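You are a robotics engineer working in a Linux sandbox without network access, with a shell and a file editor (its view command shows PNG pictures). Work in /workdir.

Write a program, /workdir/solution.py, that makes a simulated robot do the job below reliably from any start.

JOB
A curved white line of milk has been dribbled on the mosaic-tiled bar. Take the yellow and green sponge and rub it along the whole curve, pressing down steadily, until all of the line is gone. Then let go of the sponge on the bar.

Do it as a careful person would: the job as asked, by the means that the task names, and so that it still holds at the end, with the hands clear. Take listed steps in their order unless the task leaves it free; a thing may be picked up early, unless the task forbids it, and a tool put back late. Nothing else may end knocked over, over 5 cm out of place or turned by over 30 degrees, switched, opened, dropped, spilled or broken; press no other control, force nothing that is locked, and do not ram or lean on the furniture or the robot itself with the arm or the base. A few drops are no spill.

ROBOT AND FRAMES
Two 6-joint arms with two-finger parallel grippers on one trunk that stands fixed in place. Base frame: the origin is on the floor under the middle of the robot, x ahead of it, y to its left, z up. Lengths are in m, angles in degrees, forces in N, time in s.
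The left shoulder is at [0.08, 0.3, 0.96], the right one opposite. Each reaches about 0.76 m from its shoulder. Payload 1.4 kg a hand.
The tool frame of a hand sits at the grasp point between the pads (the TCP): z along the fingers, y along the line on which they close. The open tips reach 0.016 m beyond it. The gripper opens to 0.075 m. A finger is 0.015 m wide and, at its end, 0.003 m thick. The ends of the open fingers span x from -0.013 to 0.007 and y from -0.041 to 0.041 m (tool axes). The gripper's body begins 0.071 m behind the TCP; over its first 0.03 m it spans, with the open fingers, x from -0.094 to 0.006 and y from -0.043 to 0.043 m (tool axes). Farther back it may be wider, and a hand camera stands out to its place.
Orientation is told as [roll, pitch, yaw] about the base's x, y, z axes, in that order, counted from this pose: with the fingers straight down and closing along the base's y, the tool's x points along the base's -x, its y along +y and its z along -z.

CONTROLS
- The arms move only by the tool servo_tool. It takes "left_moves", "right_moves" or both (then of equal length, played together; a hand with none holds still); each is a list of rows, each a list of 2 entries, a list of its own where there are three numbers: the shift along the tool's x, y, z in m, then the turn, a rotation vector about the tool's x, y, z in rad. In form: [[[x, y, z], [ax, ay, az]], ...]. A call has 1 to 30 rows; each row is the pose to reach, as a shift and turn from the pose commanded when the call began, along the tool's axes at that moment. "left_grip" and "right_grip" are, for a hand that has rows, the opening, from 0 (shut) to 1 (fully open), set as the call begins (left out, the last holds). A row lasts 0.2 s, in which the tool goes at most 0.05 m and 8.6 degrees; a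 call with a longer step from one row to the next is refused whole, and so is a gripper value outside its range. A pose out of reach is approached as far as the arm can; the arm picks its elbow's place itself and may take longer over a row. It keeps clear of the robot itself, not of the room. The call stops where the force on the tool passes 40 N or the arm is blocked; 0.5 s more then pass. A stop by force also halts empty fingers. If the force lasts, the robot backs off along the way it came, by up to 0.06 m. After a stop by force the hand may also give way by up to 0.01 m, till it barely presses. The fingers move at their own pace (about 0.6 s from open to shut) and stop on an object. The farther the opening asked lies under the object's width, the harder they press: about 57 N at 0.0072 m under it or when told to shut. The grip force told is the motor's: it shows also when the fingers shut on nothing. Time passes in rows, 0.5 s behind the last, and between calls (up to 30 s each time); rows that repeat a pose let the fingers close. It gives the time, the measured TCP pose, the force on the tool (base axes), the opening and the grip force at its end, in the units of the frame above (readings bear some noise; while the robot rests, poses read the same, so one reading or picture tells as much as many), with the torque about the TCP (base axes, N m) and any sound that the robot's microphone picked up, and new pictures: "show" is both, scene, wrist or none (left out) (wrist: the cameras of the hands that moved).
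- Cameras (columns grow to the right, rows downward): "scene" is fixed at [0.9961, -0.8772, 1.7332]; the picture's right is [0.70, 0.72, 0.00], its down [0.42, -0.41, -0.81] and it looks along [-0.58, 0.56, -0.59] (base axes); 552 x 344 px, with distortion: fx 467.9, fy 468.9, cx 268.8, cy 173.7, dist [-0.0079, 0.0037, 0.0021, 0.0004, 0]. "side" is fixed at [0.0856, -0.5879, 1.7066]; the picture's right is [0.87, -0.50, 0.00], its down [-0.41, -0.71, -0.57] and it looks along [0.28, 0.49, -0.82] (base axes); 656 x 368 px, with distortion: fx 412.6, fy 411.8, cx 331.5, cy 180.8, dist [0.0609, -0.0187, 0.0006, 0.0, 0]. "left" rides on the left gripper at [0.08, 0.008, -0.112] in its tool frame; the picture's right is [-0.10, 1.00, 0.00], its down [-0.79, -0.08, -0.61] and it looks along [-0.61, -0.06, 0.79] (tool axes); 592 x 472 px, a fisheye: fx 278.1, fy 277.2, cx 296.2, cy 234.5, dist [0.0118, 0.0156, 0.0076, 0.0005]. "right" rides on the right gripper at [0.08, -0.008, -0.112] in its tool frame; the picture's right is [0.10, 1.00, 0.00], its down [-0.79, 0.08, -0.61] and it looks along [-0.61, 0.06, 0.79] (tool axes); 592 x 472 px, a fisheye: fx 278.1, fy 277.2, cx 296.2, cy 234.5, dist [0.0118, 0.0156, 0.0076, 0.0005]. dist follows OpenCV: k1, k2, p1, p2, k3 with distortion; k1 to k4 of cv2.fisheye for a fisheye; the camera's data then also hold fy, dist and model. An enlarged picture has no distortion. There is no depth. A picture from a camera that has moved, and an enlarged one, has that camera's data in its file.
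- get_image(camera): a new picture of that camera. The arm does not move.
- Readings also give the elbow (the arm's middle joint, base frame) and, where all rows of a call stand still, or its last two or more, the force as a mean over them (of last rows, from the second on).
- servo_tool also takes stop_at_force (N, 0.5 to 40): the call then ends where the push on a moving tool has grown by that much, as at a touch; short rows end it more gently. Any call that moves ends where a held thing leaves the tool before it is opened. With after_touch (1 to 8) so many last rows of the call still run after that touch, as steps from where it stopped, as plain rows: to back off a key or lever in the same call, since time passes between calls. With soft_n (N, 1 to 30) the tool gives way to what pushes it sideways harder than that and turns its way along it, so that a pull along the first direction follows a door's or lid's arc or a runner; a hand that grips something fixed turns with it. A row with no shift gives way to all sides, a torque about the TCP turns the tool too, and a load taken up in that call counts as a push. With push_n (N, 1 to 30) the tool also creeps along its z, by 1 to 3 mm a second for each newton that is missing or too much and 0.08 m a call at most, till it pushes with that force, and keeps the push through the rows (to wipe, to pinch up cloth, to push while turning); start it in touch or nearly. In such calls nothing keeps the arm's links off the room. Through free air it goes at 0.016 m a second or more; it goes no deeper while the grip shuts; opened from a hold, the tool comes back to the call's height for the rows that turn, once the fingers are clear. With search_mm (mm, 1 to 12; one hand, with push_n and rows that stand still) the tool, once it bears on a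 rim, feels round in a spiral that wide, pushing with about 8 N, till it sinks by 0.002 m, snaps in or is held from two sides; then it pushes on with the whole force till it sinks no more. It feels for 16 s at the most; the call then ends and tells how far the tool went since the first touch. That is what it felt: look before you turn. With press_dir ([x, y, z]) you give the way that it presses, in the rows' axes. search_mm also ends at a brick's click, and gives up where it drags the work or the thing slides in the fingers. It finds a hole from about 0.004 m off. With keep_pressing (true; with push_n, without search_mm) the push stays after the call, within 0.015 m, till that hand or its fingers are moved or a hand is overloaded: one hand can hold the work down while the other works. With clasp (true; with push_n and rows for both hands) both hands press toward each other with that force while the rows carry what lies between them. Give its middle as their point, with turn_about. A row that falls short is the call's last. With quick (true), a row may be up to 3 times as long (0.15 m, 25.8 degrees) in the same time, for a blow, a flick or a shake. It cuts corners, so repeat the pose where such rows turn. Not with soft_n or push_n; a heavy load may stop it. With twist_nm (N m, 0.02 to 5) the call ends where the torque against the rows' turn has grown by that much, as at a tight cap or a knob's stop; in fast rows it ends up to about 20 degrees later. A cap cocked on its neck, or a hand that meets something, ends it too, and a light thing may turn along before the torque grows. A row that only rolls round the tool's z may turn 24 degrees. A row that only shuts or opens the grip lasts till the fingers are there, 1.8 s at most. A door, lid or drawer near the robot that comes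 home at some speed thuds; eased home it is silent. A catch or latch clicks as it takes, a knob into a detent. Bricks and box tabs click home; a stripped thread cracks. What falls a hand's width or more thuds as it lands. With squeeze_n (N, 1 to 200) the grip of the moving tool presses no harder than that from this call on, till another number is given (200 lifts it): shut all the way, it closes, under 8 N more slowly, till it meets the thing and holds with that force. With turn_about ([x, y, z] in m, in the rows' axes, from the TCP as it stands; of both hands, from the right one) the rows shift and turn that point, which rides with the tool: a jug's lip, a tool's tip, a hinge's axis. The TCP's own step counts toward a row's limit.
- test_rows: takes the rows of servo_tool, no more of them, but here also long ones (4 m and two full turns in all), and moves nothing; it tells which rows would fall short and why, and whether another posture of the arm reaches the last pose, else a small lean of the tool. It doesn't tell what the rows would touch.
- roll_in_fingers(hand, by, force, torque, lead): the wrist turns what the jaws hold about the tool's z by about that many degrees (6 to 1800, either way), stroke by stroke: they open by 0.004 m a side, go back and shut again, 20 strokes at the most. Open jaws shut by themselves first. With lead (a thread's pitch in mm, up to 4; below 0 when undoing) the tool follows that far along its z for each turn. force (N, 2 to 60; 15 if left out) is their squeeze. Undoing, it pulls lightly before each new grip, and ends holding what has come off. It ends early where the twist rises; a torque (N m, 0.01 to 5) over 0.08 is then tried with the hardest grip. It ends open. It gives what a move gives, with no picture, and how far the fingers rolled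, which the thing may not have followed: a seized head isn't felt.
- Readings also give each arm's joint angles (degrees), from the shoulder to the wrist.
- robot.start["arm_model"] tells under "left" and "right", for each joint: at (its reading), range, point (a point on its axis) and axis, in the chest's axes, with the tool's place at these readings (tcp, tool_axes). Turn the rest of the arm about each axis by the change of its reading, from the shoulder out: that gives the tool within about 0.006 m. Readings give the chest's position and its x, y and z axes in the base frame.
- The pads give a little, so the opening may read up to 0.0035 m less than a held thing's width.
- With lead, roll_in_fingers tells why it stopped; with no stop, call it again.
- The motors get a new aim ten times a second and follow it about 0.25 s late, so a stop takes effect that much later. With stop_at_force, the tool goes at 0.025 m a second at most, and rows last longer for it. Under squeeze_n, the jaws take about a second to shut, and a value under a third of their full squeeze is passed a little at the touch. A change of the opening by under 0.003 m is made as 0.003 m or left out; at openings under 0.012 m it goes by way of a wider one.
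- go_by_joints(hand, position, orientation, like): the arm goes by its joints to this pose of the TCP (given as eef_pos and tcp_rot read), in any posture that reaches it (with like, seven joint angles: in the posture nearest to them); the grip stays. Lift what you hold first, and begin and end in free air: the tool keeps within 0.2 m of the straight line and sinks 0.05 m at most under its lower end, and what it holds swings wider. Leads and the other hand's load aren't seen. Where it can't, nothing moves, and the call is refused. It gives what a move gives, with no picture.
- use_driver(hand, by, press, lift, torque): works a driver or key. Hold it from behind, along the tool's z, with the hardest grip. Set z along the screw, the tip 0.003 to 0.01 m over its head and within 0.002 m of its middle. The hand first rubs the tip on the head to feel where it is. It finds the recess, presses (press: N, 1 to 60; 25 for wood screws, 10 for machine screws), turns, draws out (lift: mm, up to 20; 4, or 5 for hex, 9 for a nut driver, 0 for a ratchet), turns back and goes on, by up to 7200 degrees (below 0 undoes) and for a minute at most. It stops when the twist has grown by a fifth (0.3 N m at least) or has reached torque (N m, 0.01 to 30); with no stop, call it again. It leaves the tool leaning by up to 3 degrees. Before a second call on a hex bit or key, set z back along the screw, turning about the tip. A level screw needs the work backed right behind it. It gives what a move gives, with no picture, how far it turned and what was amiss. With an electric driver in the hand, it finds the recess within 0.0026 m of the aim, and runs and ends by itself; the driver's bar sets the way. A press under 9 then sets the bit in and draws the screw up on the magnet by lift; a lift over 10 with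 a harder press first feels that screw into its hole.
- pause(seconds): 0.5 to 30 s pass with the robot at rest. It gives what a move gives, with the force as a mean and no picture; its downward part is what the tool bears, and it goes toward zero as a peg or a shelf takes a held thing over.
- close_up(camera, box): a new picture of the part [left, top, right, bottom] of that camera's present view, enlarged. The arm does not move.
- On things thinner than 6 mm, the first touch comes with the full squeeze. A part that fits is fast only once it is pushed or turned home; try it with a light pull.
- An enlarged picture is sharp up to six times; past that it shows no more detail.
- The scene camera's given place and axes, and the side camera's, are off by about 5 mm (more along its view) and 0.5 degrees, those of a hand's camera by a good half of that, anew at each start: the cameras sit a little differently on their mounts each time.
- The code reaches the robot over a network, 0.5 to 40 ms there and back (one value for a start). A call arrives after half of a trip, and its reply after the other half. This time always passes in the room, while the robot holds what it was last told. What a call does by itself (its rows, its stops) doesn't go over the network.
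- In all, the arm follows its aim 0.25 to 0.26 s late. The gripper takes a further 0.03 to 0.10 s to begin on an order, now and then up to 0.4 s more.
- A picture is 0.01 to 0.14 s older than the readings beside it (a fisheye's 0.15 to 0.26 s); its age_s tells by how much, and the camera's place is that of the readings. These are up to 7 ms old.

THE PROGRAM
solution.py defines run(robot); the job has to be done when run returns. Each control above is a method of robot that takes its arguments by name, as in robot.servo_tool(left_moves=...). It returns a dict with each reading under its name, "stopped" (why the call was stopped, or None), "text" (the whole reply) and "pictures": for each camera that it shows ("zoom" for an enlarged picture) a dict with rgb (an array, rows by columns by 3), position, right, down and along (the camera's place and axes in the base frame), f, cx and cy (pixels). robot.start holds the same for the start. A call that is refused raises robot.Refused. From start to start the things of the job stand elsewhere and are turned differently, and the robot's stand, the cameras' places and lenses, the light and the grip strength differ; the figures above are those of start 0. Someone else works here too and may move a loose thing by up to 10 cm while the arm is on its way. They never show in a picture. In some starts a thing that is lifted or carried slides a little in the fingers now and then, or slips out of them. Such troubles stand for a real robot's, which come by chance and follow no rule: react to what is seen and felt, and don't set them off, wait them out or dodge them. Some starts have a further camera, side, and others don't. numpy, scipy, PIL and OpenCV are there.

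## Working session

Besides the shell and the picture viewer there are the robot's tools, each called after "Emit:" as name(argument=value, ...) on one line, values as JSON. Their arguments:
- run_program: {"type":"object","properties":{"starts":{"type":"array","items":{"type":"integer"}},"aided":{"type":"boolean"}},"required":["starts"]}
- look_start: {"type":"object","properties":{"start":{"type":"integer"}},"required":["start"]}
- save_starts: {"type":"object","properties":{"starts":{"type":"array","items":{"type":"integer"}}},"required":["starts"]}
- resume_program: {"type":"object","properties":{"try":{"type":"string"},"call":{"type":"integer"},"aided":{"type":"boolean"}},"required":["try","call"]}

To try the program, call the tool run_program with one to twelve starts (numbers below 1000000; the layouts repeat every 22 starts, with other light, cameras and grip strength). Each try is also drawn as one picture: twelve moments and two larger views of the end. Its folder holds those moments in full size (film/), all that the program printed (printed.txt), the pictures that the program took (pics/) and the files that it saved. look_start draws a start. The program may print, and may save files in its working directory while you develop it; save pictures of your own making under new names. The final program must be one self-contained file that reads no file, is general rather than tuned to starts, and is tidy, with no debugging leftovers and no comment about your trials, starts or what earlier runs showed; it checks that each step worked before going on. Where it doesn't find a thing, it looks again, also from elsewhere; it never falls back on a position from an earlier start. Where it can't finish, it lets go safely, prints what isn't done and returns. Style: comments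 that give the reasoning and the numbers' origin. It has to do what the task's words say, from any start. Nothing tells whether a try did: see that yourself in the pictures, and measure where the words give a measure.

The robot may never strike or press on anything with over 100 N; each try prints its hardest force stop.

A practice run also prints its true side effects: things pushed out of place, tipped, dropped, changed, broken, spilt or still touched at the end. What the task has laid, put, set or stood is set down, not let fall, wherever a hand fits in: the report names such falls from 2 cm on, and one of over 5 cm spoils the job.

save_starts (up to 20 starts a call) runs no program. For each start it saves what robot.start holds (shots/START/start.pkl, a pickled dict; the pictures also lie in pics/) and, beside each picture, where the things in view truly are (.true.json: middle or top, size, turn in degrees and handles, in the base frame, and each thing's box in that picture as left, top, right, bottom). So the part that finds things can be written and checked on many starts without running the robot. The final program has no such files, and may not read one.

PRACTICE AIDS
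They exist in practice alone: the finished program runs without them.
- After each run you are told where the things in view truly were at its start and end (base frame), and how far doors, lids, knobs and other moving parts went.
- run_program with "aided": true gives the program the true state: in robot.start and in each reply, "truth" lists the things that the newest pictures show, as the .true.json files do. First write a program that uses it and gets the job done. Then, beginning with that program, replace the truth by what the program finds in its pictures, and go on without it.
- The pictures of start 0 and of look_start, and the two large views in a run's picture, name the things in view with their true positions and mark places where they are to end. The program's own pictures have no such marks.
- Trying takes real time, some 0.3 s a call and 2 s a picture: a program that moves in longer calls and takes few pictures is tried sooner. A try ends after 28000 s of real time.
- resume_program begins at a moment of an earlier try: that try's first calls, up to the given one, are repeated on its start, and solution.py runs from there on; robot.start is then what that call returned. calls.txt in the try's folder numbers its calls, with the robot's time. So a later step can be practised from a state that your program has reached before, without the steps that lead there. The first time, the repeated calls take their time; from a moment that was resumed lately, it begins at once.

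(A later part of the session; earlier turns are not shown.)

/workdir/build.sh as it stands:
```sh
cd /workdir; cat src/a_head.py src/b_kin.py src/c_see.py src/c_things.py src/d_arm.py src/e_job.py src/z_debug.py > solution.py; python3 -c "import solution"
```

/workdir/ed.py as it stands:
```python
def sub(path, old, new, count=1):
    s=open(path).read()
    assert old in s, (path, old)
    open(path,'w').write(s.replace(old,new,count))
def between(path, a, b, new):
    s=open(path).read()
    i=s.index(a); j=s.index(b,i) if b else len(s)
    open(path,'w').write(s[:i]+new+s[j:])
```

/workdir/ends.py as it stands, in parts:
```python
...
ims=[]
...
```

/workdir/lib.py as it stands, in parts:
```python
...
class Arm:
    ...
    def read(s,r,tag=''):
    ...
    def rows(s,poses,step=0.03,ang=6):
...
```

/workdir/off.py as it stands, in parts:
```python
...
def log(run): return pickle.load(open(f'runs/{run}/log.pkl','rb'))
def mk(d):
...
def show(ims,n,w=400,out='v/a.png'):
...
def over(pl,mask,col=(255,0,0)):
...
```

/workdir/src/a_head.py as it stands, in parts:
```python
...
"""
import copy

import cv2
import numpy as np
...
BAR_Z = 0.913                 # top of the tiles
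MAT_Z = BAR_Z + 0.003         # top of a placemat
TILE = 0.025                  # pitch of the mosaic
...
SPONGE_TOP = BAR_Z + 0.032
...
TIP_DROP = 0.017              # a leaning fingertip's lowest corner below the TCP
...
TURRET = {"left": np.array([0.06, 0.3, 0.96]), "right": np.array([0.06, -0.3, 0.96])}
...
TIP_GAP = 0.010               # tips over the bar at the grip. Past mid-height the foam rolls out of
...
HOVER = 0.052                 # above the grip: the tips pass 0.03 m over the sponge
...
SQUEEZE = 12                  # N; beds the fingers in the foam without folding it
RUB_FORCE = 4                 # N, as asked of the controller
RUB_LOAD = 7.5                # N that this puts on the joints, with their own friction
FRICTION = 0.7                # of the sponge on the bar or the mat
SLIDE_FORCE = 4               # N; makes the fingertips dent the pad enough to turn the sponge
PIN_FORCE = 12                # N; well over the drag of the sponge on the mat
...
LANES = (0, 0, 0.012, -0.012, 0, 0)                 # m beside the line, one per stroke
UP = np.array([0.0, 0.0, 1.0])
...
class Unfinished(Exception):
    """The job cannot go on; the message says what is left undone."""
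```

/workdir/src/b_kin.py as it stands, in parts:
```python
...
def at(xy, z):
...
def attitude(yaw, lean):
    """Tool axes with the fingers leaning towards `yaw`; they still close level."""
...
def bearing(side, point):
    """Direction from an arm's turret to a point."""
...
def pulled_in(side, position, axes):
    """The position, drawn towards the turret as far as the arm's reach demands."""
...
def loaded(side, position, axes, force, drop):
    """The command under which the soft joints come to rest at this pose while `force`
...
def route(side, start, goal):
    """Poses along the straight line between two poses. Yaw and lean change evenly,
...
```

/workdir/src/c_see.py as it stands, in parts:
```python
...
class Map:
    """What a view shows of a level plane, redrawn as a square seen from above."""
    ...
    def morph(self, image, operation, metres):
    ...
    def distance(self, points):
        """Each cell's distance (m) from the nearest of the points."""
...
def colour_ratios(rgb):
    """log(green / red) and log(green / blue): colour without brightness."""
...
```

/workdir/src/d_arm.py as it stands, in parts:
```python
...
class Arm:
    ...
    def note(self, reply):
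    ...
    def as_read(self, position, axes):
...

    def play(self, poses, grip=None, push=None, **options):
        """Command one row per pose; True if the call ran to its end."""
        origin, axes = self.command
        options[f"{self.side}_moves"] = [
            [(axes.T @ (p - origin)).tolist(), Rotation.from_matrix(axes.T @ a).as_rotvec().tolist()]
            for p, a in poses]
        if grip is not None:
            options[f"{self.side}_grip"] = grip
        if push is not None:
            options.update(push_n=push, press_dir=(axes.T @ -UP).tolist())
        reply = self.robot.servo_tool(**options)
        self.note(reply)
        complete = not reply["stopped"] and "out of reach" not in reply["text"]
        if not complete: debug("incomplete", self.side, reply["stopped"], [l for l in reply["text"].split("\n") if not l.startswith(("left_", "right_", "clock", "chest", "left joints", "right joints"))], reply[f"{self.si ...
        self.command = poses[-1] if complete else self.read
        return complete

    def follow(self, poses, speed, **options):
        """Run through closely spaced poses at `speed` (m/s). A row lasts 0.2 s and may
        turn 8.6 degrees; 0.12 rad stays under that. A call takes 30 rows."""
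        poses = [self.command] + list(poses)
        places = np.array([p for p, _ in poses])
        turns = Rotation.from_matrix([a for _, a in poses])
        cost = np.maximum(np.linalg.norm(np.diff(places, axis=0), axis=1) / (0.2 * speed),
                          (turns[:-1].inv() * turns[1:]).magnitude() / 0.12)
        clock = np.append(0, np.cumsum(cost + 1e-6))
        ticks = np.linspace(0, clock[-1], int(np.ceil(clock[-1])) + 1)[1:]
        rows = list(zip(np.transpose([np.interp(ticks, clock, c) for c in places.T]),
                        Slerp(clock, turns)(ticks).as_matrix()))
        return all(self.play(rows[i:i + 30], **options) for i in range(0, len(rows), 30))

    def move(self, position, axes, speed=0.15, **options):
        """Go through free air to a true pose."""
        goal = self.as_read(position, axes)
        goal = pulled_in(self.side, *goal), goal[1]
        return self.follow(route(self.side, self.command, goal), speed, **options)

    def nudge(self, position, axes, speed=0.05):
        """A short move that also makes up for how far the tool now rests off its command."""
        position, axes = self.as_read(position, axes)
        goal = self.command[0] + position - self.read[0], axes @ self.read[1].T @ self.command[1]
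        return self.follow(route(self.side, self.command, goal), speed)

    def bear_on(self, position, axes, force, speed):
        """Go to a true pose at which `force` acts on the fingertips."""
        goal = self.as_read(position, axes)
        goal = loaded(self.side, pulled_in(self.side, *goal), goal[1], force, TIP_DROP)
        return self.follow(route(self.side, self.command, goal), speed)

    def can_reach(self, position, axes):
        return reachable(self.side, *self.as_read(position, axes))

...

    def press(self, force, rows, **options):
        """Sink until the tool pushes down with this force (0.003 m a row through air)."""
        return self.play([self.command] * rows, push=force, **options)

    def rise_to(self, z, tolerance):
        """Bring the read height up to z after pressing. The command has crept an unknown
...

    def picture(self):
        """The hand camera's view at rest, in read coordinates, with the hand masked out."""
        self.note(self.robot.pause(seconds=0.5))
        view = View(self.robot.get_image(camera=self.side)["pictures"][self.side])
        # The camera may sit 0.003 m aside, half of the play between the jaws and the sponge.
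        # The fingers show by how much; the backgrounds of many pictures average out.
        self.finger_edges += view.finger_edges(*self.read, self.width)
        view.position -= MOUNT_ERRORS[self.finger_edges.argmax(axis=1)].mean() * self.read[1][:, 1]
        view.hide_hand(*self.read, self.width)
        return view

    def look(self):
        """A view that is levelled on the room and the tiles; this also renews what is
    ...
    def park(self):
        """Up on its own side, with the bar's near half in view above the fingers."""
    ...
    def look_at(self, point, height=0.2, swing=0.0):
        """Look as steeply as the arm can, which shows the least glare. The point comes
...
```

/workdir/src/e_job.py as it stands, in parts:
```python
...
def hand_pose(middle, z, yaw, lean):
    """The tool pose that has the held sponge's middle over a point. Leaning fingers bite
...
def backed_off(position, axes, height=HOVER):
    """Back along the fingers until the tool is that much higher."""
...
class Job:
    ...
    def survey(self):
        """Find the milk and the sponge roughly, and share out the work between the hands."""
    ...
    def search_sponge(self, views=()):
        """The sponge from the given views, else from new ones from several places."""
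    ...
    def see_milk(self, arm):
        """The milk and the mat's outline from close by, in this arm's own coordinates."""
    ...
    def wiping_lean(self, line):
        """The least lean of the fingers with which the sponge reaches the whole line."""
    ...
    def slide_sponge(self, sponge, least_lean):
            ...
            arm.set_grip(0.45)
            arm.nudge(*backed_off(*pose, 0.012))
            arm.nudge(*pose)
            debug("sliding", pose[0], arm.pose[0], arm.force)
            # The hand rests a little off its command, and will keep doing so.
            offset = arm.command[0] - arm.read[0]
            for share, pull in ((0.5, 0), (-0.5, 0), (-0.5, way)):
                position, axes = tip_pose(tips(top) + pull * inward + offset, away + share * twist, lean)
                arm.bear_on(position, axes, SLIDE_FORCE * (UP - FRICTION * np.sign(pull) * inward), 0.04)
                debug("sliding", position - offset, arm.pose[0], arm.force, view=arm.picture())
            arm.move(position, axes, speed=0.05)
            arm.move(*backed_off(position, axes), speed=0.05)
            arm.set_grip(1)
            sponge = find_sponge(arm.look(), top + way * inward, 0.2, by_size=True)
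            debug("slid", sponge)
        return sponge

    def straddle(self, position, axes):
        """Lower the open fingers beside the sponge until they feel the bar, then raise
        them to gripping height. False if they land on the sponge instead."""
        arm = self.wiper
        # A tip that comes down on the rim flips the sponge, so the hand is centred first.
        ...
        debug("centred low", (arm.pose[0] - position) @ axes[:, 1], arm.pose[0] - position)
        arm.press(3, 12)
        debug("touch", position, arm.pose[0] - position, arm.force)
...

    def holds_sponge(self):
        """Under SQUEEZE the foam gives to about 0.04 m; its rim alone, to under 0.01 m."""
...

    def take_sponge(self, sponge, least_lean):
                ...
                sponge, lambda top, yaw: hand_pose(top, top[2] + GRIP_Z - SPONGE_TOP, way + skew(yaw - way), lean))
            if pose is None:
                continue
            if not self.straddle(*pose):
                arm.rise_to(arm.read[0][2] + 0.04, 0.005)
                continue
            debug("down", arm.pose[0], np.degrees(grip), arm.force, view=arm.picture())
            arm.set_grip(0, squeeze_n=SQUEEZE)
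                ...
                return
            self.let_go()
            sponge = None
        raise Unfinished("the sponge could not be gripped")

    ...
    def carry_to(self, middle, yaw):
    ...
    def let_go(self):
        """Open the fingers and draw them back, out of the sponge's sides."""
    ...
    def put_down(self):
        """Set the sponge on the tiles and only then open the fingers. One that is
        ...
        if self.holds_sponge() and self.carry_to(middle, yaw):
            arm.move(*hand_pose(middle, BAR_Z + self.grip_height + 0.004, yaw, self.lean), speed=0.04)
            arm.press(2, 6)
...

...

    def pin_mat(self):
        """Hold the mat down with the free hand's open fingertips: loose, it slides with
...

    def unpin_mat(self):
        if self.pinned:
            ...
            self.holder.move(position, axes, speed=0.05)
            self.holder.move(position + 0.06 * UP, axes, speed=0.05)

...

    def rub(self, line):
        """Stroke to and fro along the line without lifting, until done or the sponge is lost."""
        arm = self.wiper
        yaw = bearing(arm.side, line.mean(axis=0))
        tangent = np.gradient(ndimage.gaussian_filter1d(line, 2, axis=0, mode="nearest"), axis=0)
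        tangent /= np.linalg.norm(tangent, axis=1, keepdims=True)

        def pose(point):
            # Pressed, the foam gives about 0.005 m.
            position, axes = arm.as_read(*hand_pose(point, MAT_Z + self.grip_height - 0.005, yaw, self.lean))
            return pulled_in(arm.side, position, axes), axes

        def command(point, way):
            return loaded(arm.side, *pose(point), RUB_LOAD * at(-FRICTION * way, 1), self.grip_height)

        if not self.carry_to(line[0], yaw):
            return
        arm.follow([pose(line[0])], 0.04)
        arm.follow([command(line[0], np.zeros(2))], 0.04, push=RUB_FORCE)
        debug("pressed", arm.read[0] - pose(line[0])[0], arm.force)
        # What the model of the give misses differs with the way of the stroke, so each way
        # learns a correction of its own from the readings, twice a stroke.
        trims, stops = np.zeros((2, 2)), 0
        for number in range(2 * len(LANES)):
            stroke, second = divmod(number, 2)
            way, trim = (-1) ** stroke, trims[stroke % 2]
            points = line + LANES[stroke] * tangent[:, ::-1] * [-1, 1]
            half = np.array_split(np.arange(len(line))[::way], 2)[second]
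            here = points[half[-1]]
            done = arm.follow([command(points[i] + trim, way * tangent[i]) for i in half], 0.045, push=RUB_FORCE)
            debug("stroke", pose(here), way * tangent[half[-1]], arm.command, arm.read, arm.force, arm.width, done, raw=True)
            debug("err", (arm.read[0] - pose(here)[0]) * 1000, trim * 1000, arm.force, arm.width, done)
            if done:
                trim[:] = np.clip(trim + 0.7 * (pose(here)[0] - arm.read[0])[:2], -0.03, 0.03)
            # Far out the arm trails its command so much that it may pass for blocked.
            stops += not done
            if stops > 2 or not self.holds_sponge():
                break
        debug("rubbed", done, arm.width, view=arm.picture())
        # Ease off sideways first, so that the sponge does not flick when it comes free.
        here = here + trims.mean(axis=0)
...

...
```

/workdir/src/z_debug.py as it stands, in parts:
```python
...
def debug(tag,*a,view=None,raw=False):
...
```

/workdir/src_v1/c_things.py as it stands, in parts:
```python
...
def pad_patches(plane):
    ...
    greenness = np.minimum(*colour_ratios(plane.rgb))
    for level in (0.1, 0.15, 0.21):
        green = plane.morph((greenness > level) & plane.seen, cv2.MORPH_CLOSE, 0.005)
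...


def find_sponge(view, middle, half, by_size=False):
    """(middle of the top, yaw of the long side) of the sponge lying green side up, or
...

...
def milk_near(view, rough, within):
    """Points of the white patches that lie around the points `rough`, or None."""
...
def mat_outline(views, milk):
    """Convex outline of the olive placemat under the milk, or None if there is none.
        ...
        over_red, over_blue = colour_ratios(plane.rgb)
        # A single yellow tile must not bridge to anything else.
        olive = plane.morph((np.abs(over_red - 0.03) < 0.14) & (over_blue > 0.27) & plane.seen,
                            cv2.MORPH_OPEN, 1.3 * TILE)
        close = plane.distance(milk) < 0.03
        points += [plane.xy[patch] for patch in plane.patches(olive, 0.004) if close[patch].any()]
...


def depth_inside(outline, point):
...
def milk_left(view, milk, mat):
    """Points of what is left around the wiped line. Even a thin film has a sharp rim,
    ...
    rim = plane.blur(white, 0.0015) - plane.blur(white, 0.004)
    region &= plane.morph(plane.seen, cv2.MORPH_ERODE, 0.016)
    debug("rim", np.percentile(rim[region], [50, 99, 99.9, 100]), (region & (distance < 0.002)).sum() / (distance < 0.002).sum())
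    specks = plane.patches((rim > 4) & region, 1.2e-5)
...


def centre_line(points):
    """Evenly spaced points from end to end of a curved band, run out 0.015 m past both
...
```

```bash
cd /workdir && sh build.sh && cat > t17.py <<'EOF'
from off import *
L=log('019_start53'); v=mk(L[92][2])
print(find_sponge(v,np.array([.61,-.121]),.2,True))
pl=Map(v,SPONGE_TOP,np.array([.61,-.121]),.1,.0005)
g=np.minimum(*colour_ratios(pl.rgb)); r,b=colour_ratios(pl.rgb)
ims=[pl.rgb*1.3]+[np.dstack([x*600+60]*3) for x in (g,r,b)]
for run in ('019_start50','019_start51'):
    L=log(run); looks=[(a,mk(v)) for t,a,v in L if t=='look' and a[0]=='left']
    m=[a for t,a,v in L if t=='milk'][0][1]
    for a,v in looks[:2]:
        pl=Map(v,MAT_Z,m,.4,.003); r,b=colour_ratios(pl.rgb)
        ol=pl.morph((np.abs(r-.03)<.14)&(b>.27)&pl.seen,cv2.MORPH_OPEN,1.3*TILE)
        ims.append(over(pl,ol))
show(ims,4,390)
EOF
python3 t17.py
```

```text
None
```

View /workdir/v/a.png

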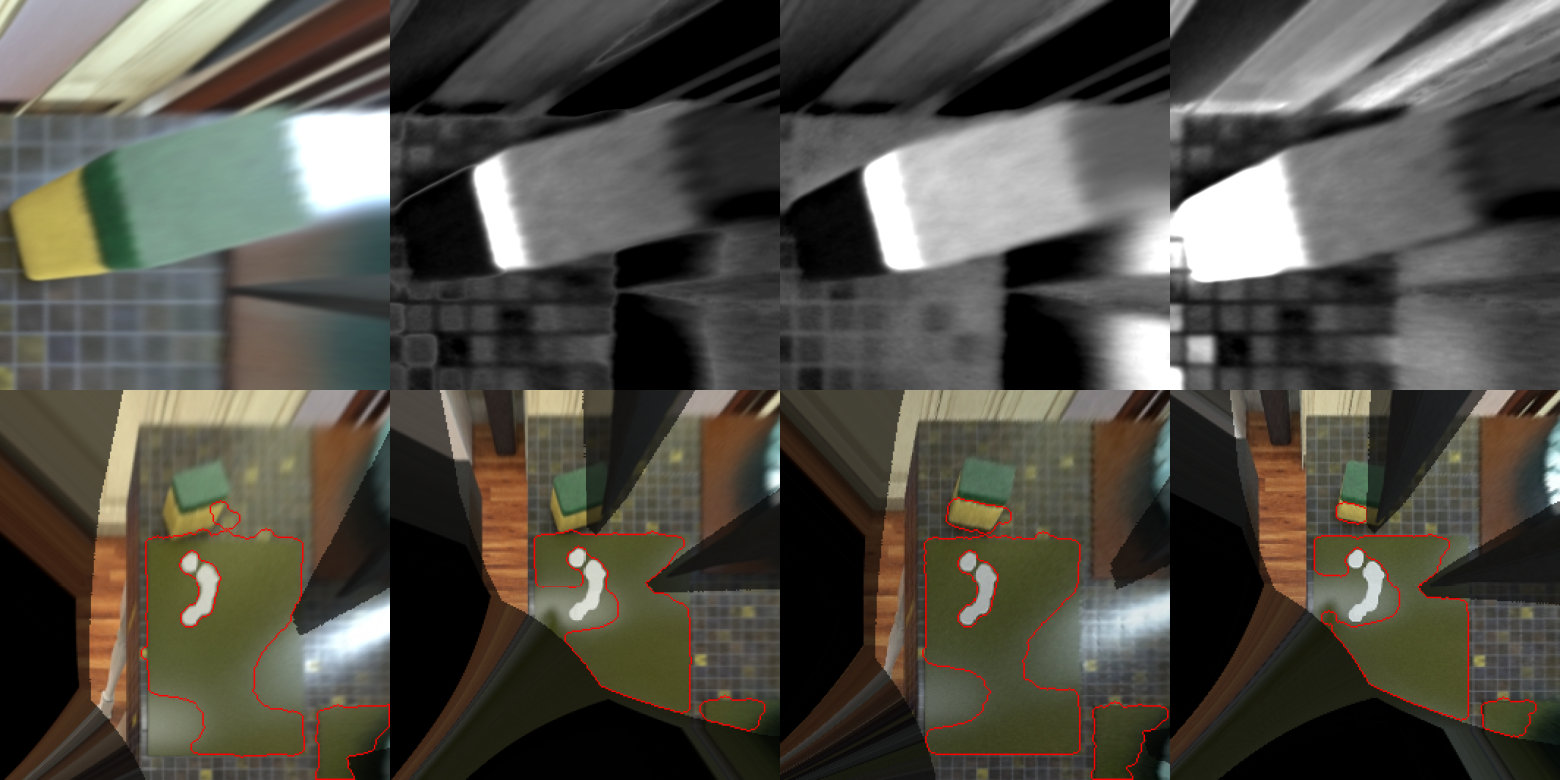

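```bash
cd /workdir && cp -r src src_v2 && python3 - <<'EOF'
from ed import *
sub('src/a_head.py','import copy\n','import copy\nimport re\n')
between('src/a_head.py','RUB_FORCE =','FRICTION =','''RUB_FORCE = 7.5               # N, a light hand's weight; the joints' friction takes up to 3 N of it
''')
sub('src/c_things.py','for level in (0.1, 0.15, 0.21):','for level in (0.06, 0.1, 0.15, 0.21):')
sub('src/c_things.py','def find_sponge(','''def near_pad(plane, reach):
    """Cells within `reach` of the pad's deep green."""
    green = plane.morph(np.minimum(*colour_ratios(plane.rgb)) > 0.24, cv2.MORPH_OPEN, 0.006)
    return plane.morph(green & plane.seen, cv2.MORPH_DILATE, 2 * reach)


def find_sponge(''')
sub('src/c_things.py','''        # A single yellow tile must not bridge to anything else.
        olive = plane.morph((np.abs(over_red - 0.03) < 0.14) & (over_blue > 0.27) & plane.seen,
                            cv2.MORPH_OPEN, 1.3 * TILE)
''','''        # The sponge's shaded side looks olive too, and a yellow tile must not bridge to anything.
        olive = (np.abs(over_red - 0.03) < 0.14) & (over_blue > 0.27) & plane.seen & ~near_pad(plane, 0.05)
        olive = plane.morph(olive, cv2.MORPH_OPEN, 1.3 * TILE)
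''')
sub('src/c_things.py','''    region &= plane.morph(plane.seen, cv2.MORPH_ERODE, 0.016)
''','''    region &= plane.morph(plane.seen, cv2.MORPH_ERODE, 0.016) & ~near_pad(plane, 0.012)
''')
between('src/d_arm.py','    def play(self','    def follow(self','''    def play(self, poses, grip=None, **options):
        """Command one row per pose; True if the call ran to its end."""
        origin, axes = self.command
        options[f"{self.side}_moves"] = [
            [(axes.T @ (p - origin)).tolist(), Rotation.from_matrix(axes.T @ a).as_rotvec().tolist()]
            for p, a in poses]
        if grip is not None:
            options[f"{self.side}_grip"] = grip
        reply = self.robot.servo_tool(**options)
        self.note(reply)
        short = re.search(r"out of reach.*?row (\\d+)", reply["text"])
        if short or reply["stopped"]: debug("incomplete", self.side, reply["stopped"], short and short.string[short.start():].split("\\n")[0], reply[f"{self.side}_joint angles"])
        if reply["stopped"]:     # the robot then takes the measured pose for its command
            self.command = self.read
        elif short:
            # The call ended at that row. In free air the readings tell how much of it was
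            # reached; a pressing tool rests 0.04 m or more from its command.
            row = poses[int(short[1]) - 1]
            self.command = row if np.linalg.norm(row[0] - self.read[0]) > 0.03 else self.read
        else:
            self.command = poses[-1]
        return not (short or reply["stopped"])

''')
sub('src/d_arm.py','def follow(self, poses, speed, **options):','def follow(self, poses, speed):')
sub('src/d_arm.py','self.play(rows[i:i + 30], **options)','self.play(rows[i:i + 30])')
between('src/d_arm.py','    def move(self','    def nudge(self','''    def command_for(self, position, axes, force=np.zeros(3), drop=TIP_DROP):
        """The command for a true pose, with `force` acting `drop` below the TCP."""
        position, axes = self.as_read(position, axes)
        position = pulled_in(self.side, position, axes)
        return loaded(self.side, position, axes, force, drop) if force.any() else (position, axes)

    def move(self, position, axes, speed=0.15, force=np.zeros(3)):
        """Go to a true pose: through free air, or with `force` acting on the fingertips."""
        return self.follow(route(self.side, self.command, self.command_for(position, axes, force)), speed)

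''')
between('src/d_arm.py','    def bear_on(self','    def can_reach(self','')
between('src/d_arm.py','    def press(self','    def picture(self','')
sub('src/e_job.py','''arm.bear_on(position, axes, SLIDE_FORCE * (UP - FRICTION * np.sign(pull) * inward), 0.04)''','''arm.move(position, axes, 0.04, SLIDE_FORCE * (UP - FRICTION * np.sign(pull) * inward))''')
between('src/e_job.py','''        arm.press(3, 12)''','''    def holds_sponge''','''        # The picture gives the height to about 0.008 m; another 0.01 m makes a light touch.
        (free, level), height = arm.command, arm.read[0][2]
        arm.follow([(free - (TIP_GAP + 0.018) * UP, level)], 0.04)
        debug("touch", position, arm.pose[0] - position, arm.force)
        # On the foam they would stop 0.025 m higher than on the bar.
        if arm.pose[0][2] > position[2] - TIP_GAP + 0.013:
            arm.move(*backed_off(position, axes), speed=0.05)
            return False
        arm.rise = BAR_Z + TIP_DROP - arm.read[0][2]
        arm.follow([(free + (arm.read[0][2] + TIP_GAP - height) * UP, level)], 0.04)
        return True

''')
sub('src/e_job.py','''            if pose is None:
                continue
            if not self.straddle(*pose):
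                arm.rise_to(arm.read[0][2] + 0.04, 0.005)
                continue
''','''            if pose is None or not self.straddle(*pose):
                continue
''')
between('src/e_job.py','''            arm.move(*hand_pose(middle, BAR_Z + self.grip_height + 0.004''','''        self.let_go()

    # ------------------------------------------------------------ the mat''','''            # 0.004 m too deep, which the foam takes up, leaves no gap for it to fall.
            down = hand_pose(middle, BAR_Z + self.grip_height - 0.004, yaw, self.lean)
            arm.move(*down, speed=0.04)
            arm.nudge(*down)
            debug("set down", arm.pose[0] - down[0], arm.force)
''')
between('src/e_job.py','    def pin_mat(self):','    def unpin_mat(self):','''    def pin_pose(self, milk, mat):
        """Where the free hand's open fingertips hold the mat best. In line with the strokes,
        their drag cannot turn it; 0.17 m away, the two hands clear each other."""
        side, line = self.holder.side, centre_line(milk)
        chord = (line[-1] - line[0]) / np.linalg.norm(line[-1] - line[0])
        spots = line.mean(axis=0) + np.mgrid[-0.3:0.31:0.01, -0.3:0.31:0.01].reshape(2, -1).T
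        gap = np.linalg.norm(spots[:, None] - line, axis=2).min(axis=1)
        lever = np.abs((spots - line.mean(axis=0)) @ [-chord[1], chord[0]])
        own_side = (spots[:, 1] - line[:, 1].mean()) * TURRET[side][1] > 0
        order = np.argsort(lever + 0.3 * gap + 5 * np.maximum(0.17 - gap, 0))
        for spot in spots[order][(own_side & (gap > 0.13))[order]]:
            if depth_inside(mat, spot) > 0.045:      # room for both fingertips
                for lean in np.radians([10, 20, 30]):
                    touch, axes = at(spot, MAT_Z + TIP_DROP), attitude(bearing(side, spot), lean)
                    if self.holder.can_reach(touch, axes) and self.holder.can_reach(touch + HOVER * UP, axes):
                        return touch, axes
        raise Unfinished("there is no place to hold the placemat")

    def pin_mat(self, milk, mat):
        """Hold the mat down: loose, it slides with the sponge and shakes the milk apart."""
        arm = self.holder
        touch, axes = self.pinned = self.pin_pose(milk, mat)
        arm.move(touch + HOVER * UP, axes)
        arm.move(touch, axes, speed=0.04)
        for _ in range(4):
            arm.move(touch, axes, 0.04, PIN_FORCE * UP)
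            arm.note(self.robot.pause(seconds=0.5))
            # A mat lower than thought takes that much from the spring's travel.
            miss = arm.pose[0][2] - touch[2]
            debug("pin", touch, arm.pose[0], arm.force, arm.command[0] - arm.read[0], cv2.boundingRect((mat * 1000).astype(np.int32)))
            if abs(miss) < 0.003 and arm.force[2] > 0.5 * PIN_FORCE:
                return
            touch = touch + np.clip(miss - 0.002, -0.015, 0.005) * UP
        if arm.force[2] < 0.3 * PIN_FORCE:
            raise Unfinished("the placemat could not be held down")

''')
sub('src/e_job.py','''            self.holder.move(position + 0.06 * UP, axes, speed=0.05)''','''            self.holder.move(position + HOVER * UP, axes, speed=0.05)''')
between('src/e_job.py','    def rub(self, line):',None,'''    def rub(self, line):
        """Stroke to and fro along the line without lifting, until done or the sponge is lost.
        The soft arm is the spring: its command lies 0.03 to 0.06 m below the mat, so the
        force hardly changes with the few mm by which the height is uncertain."""
        arm = self.wiper
        yaw = bearing(arm.side, line.mean(axis=0))
        tangent = np.gradient(ndimage.gaussian_filter1d(line, 2, axis=0, mode="nearest"), axis=0)
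        tangent /= np.linalg.norm(tangent, axis=1, keepdims=True)

        def pose(point):
            # Pressed, the foam gives about 0.005 m.
            return hand_pose(point, MAT_Z + self.grip_height - 0.005, yaw, self.lean)

        def pressing(point, way=np.zeros(2)):
            return arm.command_for(*pose(point), RUB_FORCE * at(-FRICTION * way, 1), self.grip_height)

        if not self.carry_to(line[0], yaw):
            return
        arm.follow([arm.command_for(*pose(line[0])), pressing(line[0])], 0.04)
        debug("pressed", arm.pose[0] - pose(line[0])[0], arm.force)
        # What the model of the give misses differs with the way of the stroke, so each way
        # learns a correction of its own from the readings, twice a stroke.
        trims, stops = np.zeros((2, 2)), 0
        for stroke, half in np.ndindex(len(LANES), 2):
            way, trim = (-1) ** stroke, trims[stroke % 2]
            points = line + LANES[stroke] * tangent[:, ::-1] * [-1, 1]
            part = np.array_split(np.arange(len(line))[::way], 2)[half]
            done = arm.follow([pressing(points[i] + trim, way * tangent[i]) for i in part], 0.045)
            miss = arm.command_for(*pose(points[part[-1]]))[0] - arm.read[0]
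            debug("stroke", arm.command_for(*pose(points[part[-1]])), way * tangent[part[-1]], arm.command, arm.read, arm.force, arm.width, done, raw=True)
            debug("err", -miss * 1000, trim * 1000, arm.force, arm.width, done)
            if done:
                trim += 0.6 * np.clip(miss[:2], -0.015, 0.015)
            # Far out the arm trails its command so much that it may once pass for blocked.
            stops += not done
            if stops > 2 or not self.holds_sponge():
                break
        debug("rubbed", done, arm.width, view=arm.picture())
        # The drag is eased off before the weight, or the sponge would flick as it comes free.
        here = (arm.pose[0] - pose((0, 0))[0])[:2]
        arm.follow(([pressing(here)] if done else []) + [arm.command_for(*pose(here))], 0.05)
        self.carry_to(here, yaw)

    def secure_milk(self):
        """Pin the mat and return the milk as the wiper sees it."""
        for _ in range(3):
            before, mat = self.see_milk(self.holder)
            if mat is None:
                self.holder.park()
            else:
                self.pin_mat(before, mat)
            milk, self.mat = self.see_milk(self.wiper)
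            # The two arms disagree by up to 0.025 m; more means that the mat was moved.
            if np.linalg.norm(milk.mean(axis=0) - before.mean(axis=0)) < 0.045:
                return milk
            self.stand_back()
        raise Unfinished("the milk could not be located")

    def work(self):
        sponge = self.survey()
        milk = left = self.secure_milk()
        for _ in range(5):
            line = centre_line(left)
            # Start, and so also end, at the end far from the holding hand.
            if (line[0, 1] - line[-1, 1]) * TURRET[self.holder.side][1] > 0:
                line = line[::-1]
            debug("line", line[::5], np.degrees(self.wiping_lean(line)))
            self.take_sponge(sponge, self.wiping_lean(line))
            self.rub(line)
            self.put_down()
            sponge = find_sponge(self.wiper.look(), self.wiper.pose[0], 0.2, by_size=True)
            debug("rests", sponge, self.rest)
            sponge = sponge or self.search_sponge()
            if np.linalg.norm(sponge[0][:2] - self.rest[0]) > 0.05:
                continue         # lost on the way, where it may hide milk: start over
            debug("inspect", milk, self.mat, raw=True)
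            left = milk_left(self.wiper.look_at(milk.mean(axis=0)), milk, self.mat)
            debug("left", None if left is None else (len(left), left.mean(axis=0)))
            if left is None:
                return
        raise Unfinished("some milk may be left")

    def stand_back(self):
        if self.lean is not None:
            self.put_down()
        self.unpin_mat()
        for arm in self.arms:
            arm.park()


def run(robot):
    job = Job(robot)
    for step in (job.work, job.stand_back):
        try:
            step()
        except (Unfinished, robot.Refused) as trouble:
            print(f"Not done: {trouble}")
    debug("second", view=job.holder.look_at(job.rough.mean(axis=0))); job.holder.park()
''')
EOF
sh build.sh && cat > t18.py <<'EOF'
from off import *
import glob
S.debug=lambda *a,**k:None
for run in sorted(glob.glob('runs/01[4679]*')):
    L=log(run[5:]); ms=[i for i,(t,a,v) in enumerate(L) if t=='milk']; out=[]
    for i in ms:
        side=L[i][1][0]; v=mk(L[i-1][2]); ov=[mk(v) for t,a,v in L if t=='look' and a[0]==side][0]
        milk=milk_near(v,L[i][1][1][None]+np.array([[0,0],[0,.05],[0,-.05],[.02,0]]),.05)
        m=mat_outline([v,ov],milk)
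        pl=Map(v,MAT_Z,milk.mean(0),.1,.001); g=pl.morph(np.minimum(*colour_ratios(pl.rgb)),cv2.MORPH_OPEN,.006)
        out.append((side,cv2.boundingRect((m*1000).astype(np.int32))[2:],round(float(g[(pl.distance(milk)<.03)&pl.seen].max()),2)))
    print(run,out)
L=log('019_start53'); print(find_sponge(mk(L[92][2]),np.array([.61,-.121]),.2,True))
EOF
python3 t18.py
```

```text
runs/014_start1 [('left', (325, 453), 0.07), ('right', (349, 447), 0.11)]
runs/014_start13 [('left', (328, 465), 0.04), ('right', (328, 444), 0.01)]
runs/014_start16 [('left', (325, 454), 0.06), ('right', (322, 457), 0.12)]
runs/014_start9 [('left', (322, 451), 0.06), ('right', (328, 454), 0.08)]
runs/016_start1 [('left', (322, 453), 0.07), ('right', (331, 447), 0.11)]
runs/016_start13 [('left', (328, 468), 0.04), ('right', (328, 441), 0.0)]
runs/016_start16 [('left', (328, 451), 0.06), ('right', (322, 454), 0.12)]
runs/017_start1 [('left', (325, 453), 0.07), ('right', (328, 450), 0.11)]
runs/017_start13 [('left', (328, 465), 0.04), ('right', (331, 444), 0.01)]
runs/017_start16 [('left', (325, 454), 0.06), ('right', (322, 454), 0.12)]
runs/019_start44 [('left', (322, 456), 0.03), ('right', (325, 444), 0.07)]
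runs/019_start45 [('left', (331, 453), 0.06), ('right', (334, 456), 0.07)]
runs/019_start46 [('left', (328, 471), 0.05), ('right', (328, 441), 0.06)]
runs/019_start47 [('left', (331, 465), 0.03), ('right', (319, 411), -0.07)]
runs/019_start48 [('left', (325, 453), 0.1), ('right', (325, 447), 0.08)]
runs/019_start49 [('left', (322, 453), 0.06), ('right', (328, 453), 0.09)]
runs/019_start50 [('left', (334, 468), 0.05)]
runs/019_start51 [('left', (322, 459), 0.08), ('right', (325, 441), 0.05)]
runs/019_start52 [('left', (328, 456), 0.06), ('right', (325, 450), 0.08)]
runs/019_start53 [('left', (322, 451), 0.06), ('right', (316, 448), 0.13)]
runs/019_start54 [('left', (325, 459), 0.07), ('right', (328, 447), 0.11)]
(array([ 0.61530578, -0.12387555,  0.94616324]), np.float64(2.8776591708258543))
```

Emit:
run_program(starts=[50,55,56,57,58,59,60,61,62,63,64,65])

```text
start 50: the program ran to its end; ended at 126 s after 73 calls; force stops 0; side effects: none; picture: runs/021_start50/film.png
truly, at the start (base frame, m): sponge middle [0.421, -0.213, 0.929]; mug middle [0.129, 0.557, 0.961], turned -130.0 degrees; placemat middle [0.495, 0.057, 0.914], turned -90.0 degrees; coffee bean jar middle [0.22, 0.69, 0.973], turned -90.0 degrees; ground coffee glass middle [0.36, 0.72, 0.951], turned -90.0 degrees
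truly, at the end (base frame, m): sponge middle [0.42, -0.212, 0.929]; placemat middle [0.495, 0.06, 0.914], turned -90.0 degrees; mug middle [0.129, 0.557, 0.961], turned -130.0 degrees; coffee bean jar middle [0.22, 0.69, 0.973], turned -90.0 degrees

start 55: the program ran to its end; ended at 146 s after 92 calls; force stops 0; side effects: none; picture: runs/021_start55/film.png
truly, at the start (base frame, m): sponge middle [0.425, -0.203, 0.929]; placemat middle [0.495, 0.107, 0.914], turned -90.0 degrees; mug middle [0.129, 0.607, 0.961], turned -130.0 degrees
truly, at the end (base frame, m): sponge middle [0.431, -0.187, 0.929]; placemat middle [0.488, 0.104, 0.914], turned -92.0 degrees; mug middle [0.129, 0.607, 0.961], turned -130.0 degrees

start 56: the program ran to its end; ended at 127 s after 71 calls; force stops 0; side effects: none; picture: runs/021_start56/film.png
truly, at the start (base frame, m): sponge middle [0.584, -0.277, 0.929]; placemat middle [0.495, 0.107, 0.914], turned -90.0 degrees; mug middle [0.129, 0.607, 0.961], turned -130.0 degrees
truly, at the end (base frame, m): sponge middle [0.563, -0.241, 0.929]; placemat middle [0.494, 0.105, 0.914], turned -91.0 degrees; mug middle [0.129, 0.607, 0.961], turned -130.0 degrees

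start 57: the program ran to its end; ended at 147 s after 89 calls; force stops 0; side effects: none; picture: runs/021_start57/film.png
truly, at the start (base frame, m): sponge middle [0.623, -0.32, 0.929]; mug middle [0.129, 0.557, 0.961], turned -130.0 degrees; placemat middle [0.495, 0.057, 0.914], turned -90.0 degrees; coffee bean jar middle [0.22, 0.69, 0.973], turned -90.0 degrees; ground coffee glass middle [0.36, 0.72, 0.951], turned -90.0 degrees
truly, at the end (base frame, m): sponge middle [0.6, -0.264, 0.929]; placemat middle [0.495, 0.058, 0.914], turned -90.0 degrees; mug middle [0.129, 0.557, 0.961], turned -130.0 degrees; coffee bean jar middle [0.22, 0.69, 0.973], turned -90.0 degrees

start 58: the program ran to its end; ended at 154 s after 94 calls; force stops 0; side effects: none; picture: runs/021_start58/film.png
truly, at the start (base frame, m): sponge middle [0.56, -0.071, 0.929]; mug middle [0.129, 0.707, 0.961], turned -130.0 degrees; coffee bean jar middle [0.22, 0.84, 0.973], turned -90.0 degrees; placemat middle [0.495, 0.207, 0.914], turned -90.0 degrees; ground coffee glass middle [0.36, 0.87, 0.951], turned -90.0 degrees
truly, at the end (base frame, m): sponge middle [0.568, -0.069, 0.929]; placemat middle [0.496, 0.206, 0.914], turned -90.0 degrees

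start 59: the program ran to its end; ended at 155 s after 99 calls; force stops 0; side effects: none; picture: runs/021_start59/film.png
truly, at the start (base frame, m): sponge middle [0.634, -0.322, 0.929]; mug middle [0.179, 0.557, 0.961], turned -130.0 degrees; placemat middle [0.545, 0.057, 0.914], turned -90.0 degrees; coffee bean jar middle [0.27, 0.69, 0.973], turned -90.0 degrees; ground coffee glass middle [0.41, 0.72, 0.951], turned -90.0 degrees
truly, at the end (base frame, m): sponge middle [0.605, -0.267, 0.929]; mug middle [0.179, 0.557, 0.961], turned -130.0 degrees; placemat middle [0.544, 0.059, 0.914], turned -90.0 degrees; coffee bean jar middle [0.27, 0.69, 0.973], turned -90.0 degrees

start 60: the program ran to its end; ended at 155 s after 95 calls; force stops 0; side effects: none; picture: runs/021_start60/film.png
truly, at the start (base frame, m): sponge middle [0.553, -0.024, 0.929]; placemat middle [0.545, 0.257, 0.914], turned -90.0 degrees
truly, at the end (base frame, m): sponge middle [0.561, -0.031, 0.929]; placemat middle [0.544, 0.258, 0.914], turned -90.0 degrees

start 61: the program ran to its end; ended at 149 s after 91 calls; force stops 0; side effects: none; picture: runs/021_start61/film.png
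truly, at the start (base frame, m): sponge middle [0.621, -0.293, 0.929]; placemat middle [0.495, 0.107, 0.914], turned -90.0 degrees; mug middle [0.129, 0.607, 0.961], turned -130.0 degrees
truly, at the end (base frame, m): sponge middle [0.602, -0.246, 0.929]; placemat middle [0.496, 0.106, 0.914], turned -90.0 degrees; mug middle [0.129, 0.607, 0.961], turned -130.0 degrees

start 62: the program ran to its end; ended at 129 s after 75 calls; force stops 0; side effects: none; picture: runs/021_start62/film.png
truly, at the start (base frame, m): sponge middle [0.522, -0.317, 0.929]; mug middle [0.179, 0.557, 0.961], turned -130.0 degrees; placemat middle [0.545, 0.057, 0.914], turned -90.0 degrees; coffee bean jar middle [0.27, 0.69, 0.973], turned -90.0 degrees
truly, at the end (base frame, m): sponge middle [0.521, -0.276, 0.929]; mug middle [0.179, 0.557, 0.961], turned -130.0 degrees; placemat middle [0.532, 0.05, 0.914], turned -93.0 degrees; coffee bean jar middle [0.27, 0.69, 0.973], turned -90.0 degrees

start 63: the program ran to its end; ended at 128 s after 75 calls; force stops 0; side effects: none; picture: runs/021_start63/film.png
truly, at the start (base frame, m): sponge middle [0.525, -0.312, 0.929]; placemat middle [0.495, 0.107, 0.914], turned -90.0 degrees; mug middle [0.129, 0.607, 0.961], turned -130.0 degrees
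truly, at the end (base frame, m): sponge middle [0.515, -0.272, 0.929]; placemat middle [0.495, 0.109, 0.914], turned -90.0 degrees; mug middle [0.129, 0.607, 0.961], turned -130.0 degrees

start 64: the program ran to its end; ended at 125 s after 71 calls; force stops 0; side effects: none; picture: runs/021_start64/film.png
truly, at the start (base frame, m): sponge middle [0.544, -0.268, 0.929]; placemat middle [0.495, 0.107, 0.914], turned -90.0 degrees; mug middle [0.129, 0.607, 0.961], turned -130.0 degrees
truly, at the end (base frame, m): sponge middle [0.53, -0.231, 0.929]; placemat middle [0.495, 0.107, 0.914], turned -90.0 degrees; mug middle [0.129, 0.607, 0.961], turned -130.0 degrees

start 65: the program ran to its end; ended at 134 s after 76 calls; force stops 0; side effects: none; picture: runs/021_start65/film.png
truly, at the start (base frame, m): sponge middle [0.523, -0.259, 0.929]; placemat middle [0.545, 0.107, 0.914], turned -90.0 degrees
truly, at the end (base frame, m): sponge middle [0.517, -0.22, 0.929]; placemat middle [0.552, 0.105, 0.914], turned -89.0 degrees
```

```bash
cd /workdir && python3 sumr.py 021 | sed 's/np.float64//g'; grep -h incomplete runs/021*/debug.txt | cut -c1-250; for r in 021_start62 021_start55; do echo == $r; grep -vE "sponge fit|^ \[|end s|look |centred" runs/$r/debug.txt | cut -c1-200; done; python3 ends.py 021_start55 021_start62 021_start65 021_start60
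```

```text
50(6) side coh0.50 pin [8, 13] slides 0 hov 2 lat [(-0.5)] lean [20] w/h [(38, 26)] w_end [38] n 12 maxerr [ 5. 13.  2.] fz ((3.3), (10.1)) inc 0 rests [True] rim [1.4] 
55(11) side coh0.56 pin [12, 15] slides 1 hov 2 lat [(-0.8)] lean [20] w/h [(40, 23)] w_end [37] n 12 maxerr [ 7. 10.  3.] fz ((4.2), (10.8)) inc 0 rests [True] rim [1.1] 
56(12) side coh0.57 pin [12] slides 0 hov 2 lat [(0.3)] lean [35] w/h [(40, 23)] w_end [40] n 12 maxerr [3. 8. 4.] fz ((3.9), (8.8)) inc 0 rests [True] rim [1.1] 
57(13) side coh0.54 pin [13] slides 1 hov 2 lat [(0.5)] lean [35] w/h [(40, 28)] w_end [36] n 12 maxerr [3. 8. 4.] fz ((4.9), (8.9)) inc 0 rests [True] rim [0.9] 
58(14) side coh0.53 pin [12, 11] slides 1 hov 3 lat [(1.4)] lean [35] w/h [(36, 30)] w_end [36] n 12 maxerr [ 8. 12.  4.] fz ((3.0), (9.0)) inc 0 rests [True] rim [1.4] 
59(15) side coh0.38 pin [10] slides 1 hov 5 lat [(0.1)] lean [35] w/h [(38, 28)] w_end [38] n 12 maxerr [ 2. 12.  4.] fz ((3.5), (8.9)) inc 0 rests [True] rim [3.3] 
60(16) side coh0.40 pin [10, 14] slides 1 hov 3 lat [(-0.1)] lean [45] w/h [(39, 25)] w_end [40] n 12 maxerr [4. 8. 4.] fz ((4.3), (10.1)) inc 0 rests [True] rim [4.6] 
61(17) side coh0.35 pin [13] slides 1 hov 3 lat [(-1.0)] lean [35] w/h [(35, 30)] w_end [36] n 12 maxerr [6. 9. 4.] fz ((3.0), (8.9)) inc 0 rests [True] rim [2.8] 
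62(18) side coh0.55 pin [8, 15] slides 0 hov 2 lat [(-2.2)] lean [25] w/h [(40, 23)] w_end [38] n 12 maxerr [ 4. 12.  3.] fz ((4.6), (9.0)) inc 0 rests [True] rim [1.0] 
63(19) side coh0.55 pin [6, 15] slides 0 hov 2 lat [(0.8)] lean [20] w/h [(40, 25)] w_end [40] n 12 maxerr [ 6. 12.  3.] fz ((2.7), (10.7)) inc 0 rests [True] rim [1.9] 
64(20) side coh0.44 pin [11, 15] slides 0 hov 1 lat [(-0.5)] lean [20] w/h [(38, 25)] w_end [38] n 12 maxerr [ 6. 12.  3.] fz ((3.4), (9.7)) inc 0 rests [True] rim [1.5] 
65(21) side coh0.58 pin [12] slides 0 hov 3 lat [(0.2)] lean [30] w/h [(40, 22)] w_end [34] n 12 maxerr [10.  8.  2.] fz ((4.3), (8.8)) inc 0 rests [True] rim [0.8] 
== 021_start62
12 milk left [ 0.4917 -0.0674] [0.0765 0.1485] [0.094 0.154]
13 pin [0.4861 0.1843 0.933 ] [0.4842 0.1842 0.9244] [-1.   0.   8.4] [-0.0116  0.0041 -0.0272] (376, -173, 328, 456)
14 pin [0.4861 0.1843 0.9224] [0.4841 0.1845 0.9236] [ 4.7 -3.  14.9] [-0.0126  0.0041 -0.037 ] (376, -173, 328, 456)
17 milk right [ 0.4977 -0.0652] [0.075  0.1485] [0.0765 0.1485]
18 line [[ 0.4608 -0.1398]
25 hover (array([ 0.5225, -0.3178,  0.9466]), np.float64(0.3000757920278111)) [ 0.0055  0.0044 -0.0017] 1.9437
32 hover (array([ 0.5226, -0.3182,  0.9461]), np.float64(3.4455230778029615)) [-0.0002 -0.0004 -0.0063] 1.1551
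35 touch [ 0.5169 -0.3199  0.9411] [ 0.0018 -0.0017 -0.0126] [ 6.7 -0.9  7.3]
36 down [ 0.5166 -0.3213  0.9353] [18.6881 25.    ] [-4.7 -0.4 -1.4]
37 lifted 0.0405 0.0231
38 pressed [ 0.0002 -0.0004  0.0025] [-0.9 -1.2  8.2]
40 err [ 3.6685 11.7695  2.    ] [0. 0.] [-2.9 -6.1  4.6] 0.0408 True
42 err [-3.1508  0.9426  2.8   ] [-2.2011 -7.0617] [ 5.1 -1.3  9. ] 0.0408 True
44 err [2.7431 0.9061 1.5   ] [0. 0.] [1.1 5.8 7.7] 0.0408 True
46 err [-2.2394  6.4547 -0.4   ] [-1.6458 -0.5436] [7.3 6.  8.1] 0.0408 True
48 err [2.5579 5.4735 1.4   ] [-0.3106 -7.6273] [-1.6 -3.2  4.7] 0.0408 True
50 err [ 1.3503 -4.4274  2.    ] [ -1.8454 -10.9114] [ 3.7 -3.6  7.7] 0.041 True
52 err [-1.5887 -0.7716  0.4   ] [-0.3022 -4.4165] [-1.3  5.4  6.4] 0.038 True
54 err [-0.3566  5.8724 -0.8   ] [ 0.651  -3.9535] [4.4 6.9 8.6] 0.038 True
56 err [0.8685 4.9695 1.3   ] [-2.6555 -8.2549] [-7.3 -8.2  4.8] 0.038 True
58 err [-2.2508 -3.1574  2.2   ] [ -3.1767 -11.2366] [ 1.8 -4.1  6.4] 0.038 True
60 err [ 2.9431 -7.3939  0.5   ] [ 0.865 -7.477] [2.5 6.5 8.9] 0.038 True
62 err [-1.3394 -1.4453 -0.4   ] [-0.9009 -3.0406] [8.2 5.6 8.9] 0.038 True
63 rubbed True 0.038
64 set down [ 0.001  -0.      0.0025] [ 3.7 -0.3  4.9]
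71 rests (array([ 0.5208, -0.2785,  0.9469]), np.float64(0.33616620431070515)) (array([ 0.5187, -0.2783]), np.float64(0.3261691830415271))
75 rim [-0.0214  0.5373  0.7653  1.0134] 1.0
76 left None
79 second
== 021_start55
12 milk left [ 0.4411 -0.0166] [0.0735 0.147 ] [0.086 0.16 ]
13 pin [0.4348 0.2335 0.933 ] [0.4333 0.234  0.928 ] [ 2.  -1.  11.8] [-0.0124  0.003  -0.0236] (332, -134, 328, 465)
14 pin [0.4348 0.2335 0.926 ] [0.4333 0.2343 0.9276] [ 3.8 -2.2 15. ] [-0.013   0.0028 -0.03  ] (332, -134, 328, 465)
17 milk right [ 0.4437 -0.0075] [0.0765 0.1485] [0.0735 0.147 ]
18 line [[ 0.4193 -0.091 ]
24 hover (array([ 0.4264, -0.2045,  0.9439]), np.float64(1.7544377863672667)) [ 0.0001  0.0003 -0.0037] 0.9588
25 slide [ 0.4264 -0.2045  0.9439] [86.15  77.535 20.   ] 0.0 0.0
26 sliding [ 0.427  -0.2079  0.956 ] [ 0.4289 -0.2079  0.9585] [ 1.1 -0.9  3.6]
27 sliding [ 0.427  -0.2079  0.956 ] [ 0.4277 -0.2072  0.9524] [-3.1 -2.1  4.8]
28 sliding [ 0.4253 -0.2013  0.956 ] [ 0.4254 -0.2009  0.9534] [-5.6 -3.2  2.5]
29 sliding [ 0.4253 -0.2013  0.956 ] [ 0.4255 -0.201   0.9534] [ 1.6 -1.1  5.7]
37 slid (array([ 0.4254, -0.1959,  0.9452]), np.float64(0.43153304922521957))
46 hover (array([ 0.4254, -0.199 ,  0.9468]), np.float64(0.4147238237377499)) [ 0.001  -0.003  -0.0052] 1.0274
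51 touch [ 0.4218 -0.2006  0.9418] [-0.0003 -0.0007 -0.0124] [-2.4 -1.4  8.5]
52 down [ 0.4208 -0.2017  0.9383] [24.725 20.   ] [-5.2 -1.  -1.8]
53 lifted 0.0404 0.0231
54 pressed [-0.0004 -0.      0.0021] [2.4 1.7 8.6]
56 err [ 2.4283 10.2714  2.5   ] [0. 0.] [-4.3 -6.5  4.9] 0.0405 True
58 err [-0.9534 -0.7684  3.3   ] [-1.457  -6.1628] [ 0.4 -6.5  5.6] 0.0406 True
60 err [-2.4775 -1.832   0.9   ] [0. 0.] [-6.8  1.1  6.6] 0.0406 True
62 err [ 0.0766  0.0914 -0.5   ] [1.4865 1.0992] [3.7 6.2 9.3] 0.0406 True
64 err [2.2275 3.2088 1.9   ] [-0.8849 -5.7018] [-2.8 -5.8  5.2] 0.0406 True
66 err [-5.9478 -0.8052  3.    ] [-2.2214 -7.627 ] [-1.2 -7.4  5.3] 0.0406 True
68 err [-4.2883  0.0078  0.7   ] [1.4405 1.0443] [ 4.3  9.7 10.8] 0.0406 True
70 err [ 0.6819  1.2546 -0.5   ] [4.0135 1.0397] [5.7 8.5 9. ] 0.0406 True
72 err [3.7283 4.2714 1.5   ] [ 1.3473 -7.1439] [-5.6 -7.   4.2] 0.0405 True
74 err [-0.7534 -6.8684  2.2   ] [-0.8897 -9.7067] [7.8 1.2 9.5] 0.0404 True
76 err [-3.5775  4.968   0.3   ] [3.6043 0.2869] [-4.   5.1  7.8] 0.0388 True
78 err [ 6.8766  0.3914 -0.7   ] [ 5.7508 -2.6939] [5.4 8.2 8.9] 0.0374 True
79 rubbed True 0.0374
80 set down [0.0014 0.0005 0.002 ] [5.6 2.9 5. ]
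88 rests (array([ 0.4309, -0.1874,  0.9458]), np.float64(0.4426799109870836)) (array([ 0.4264, -0.1891]), np.float64(0.4315330492252195))
92 rim [-0.0373  0.597   0.8031  1.0617] 1.0
93 left None
96 second
```

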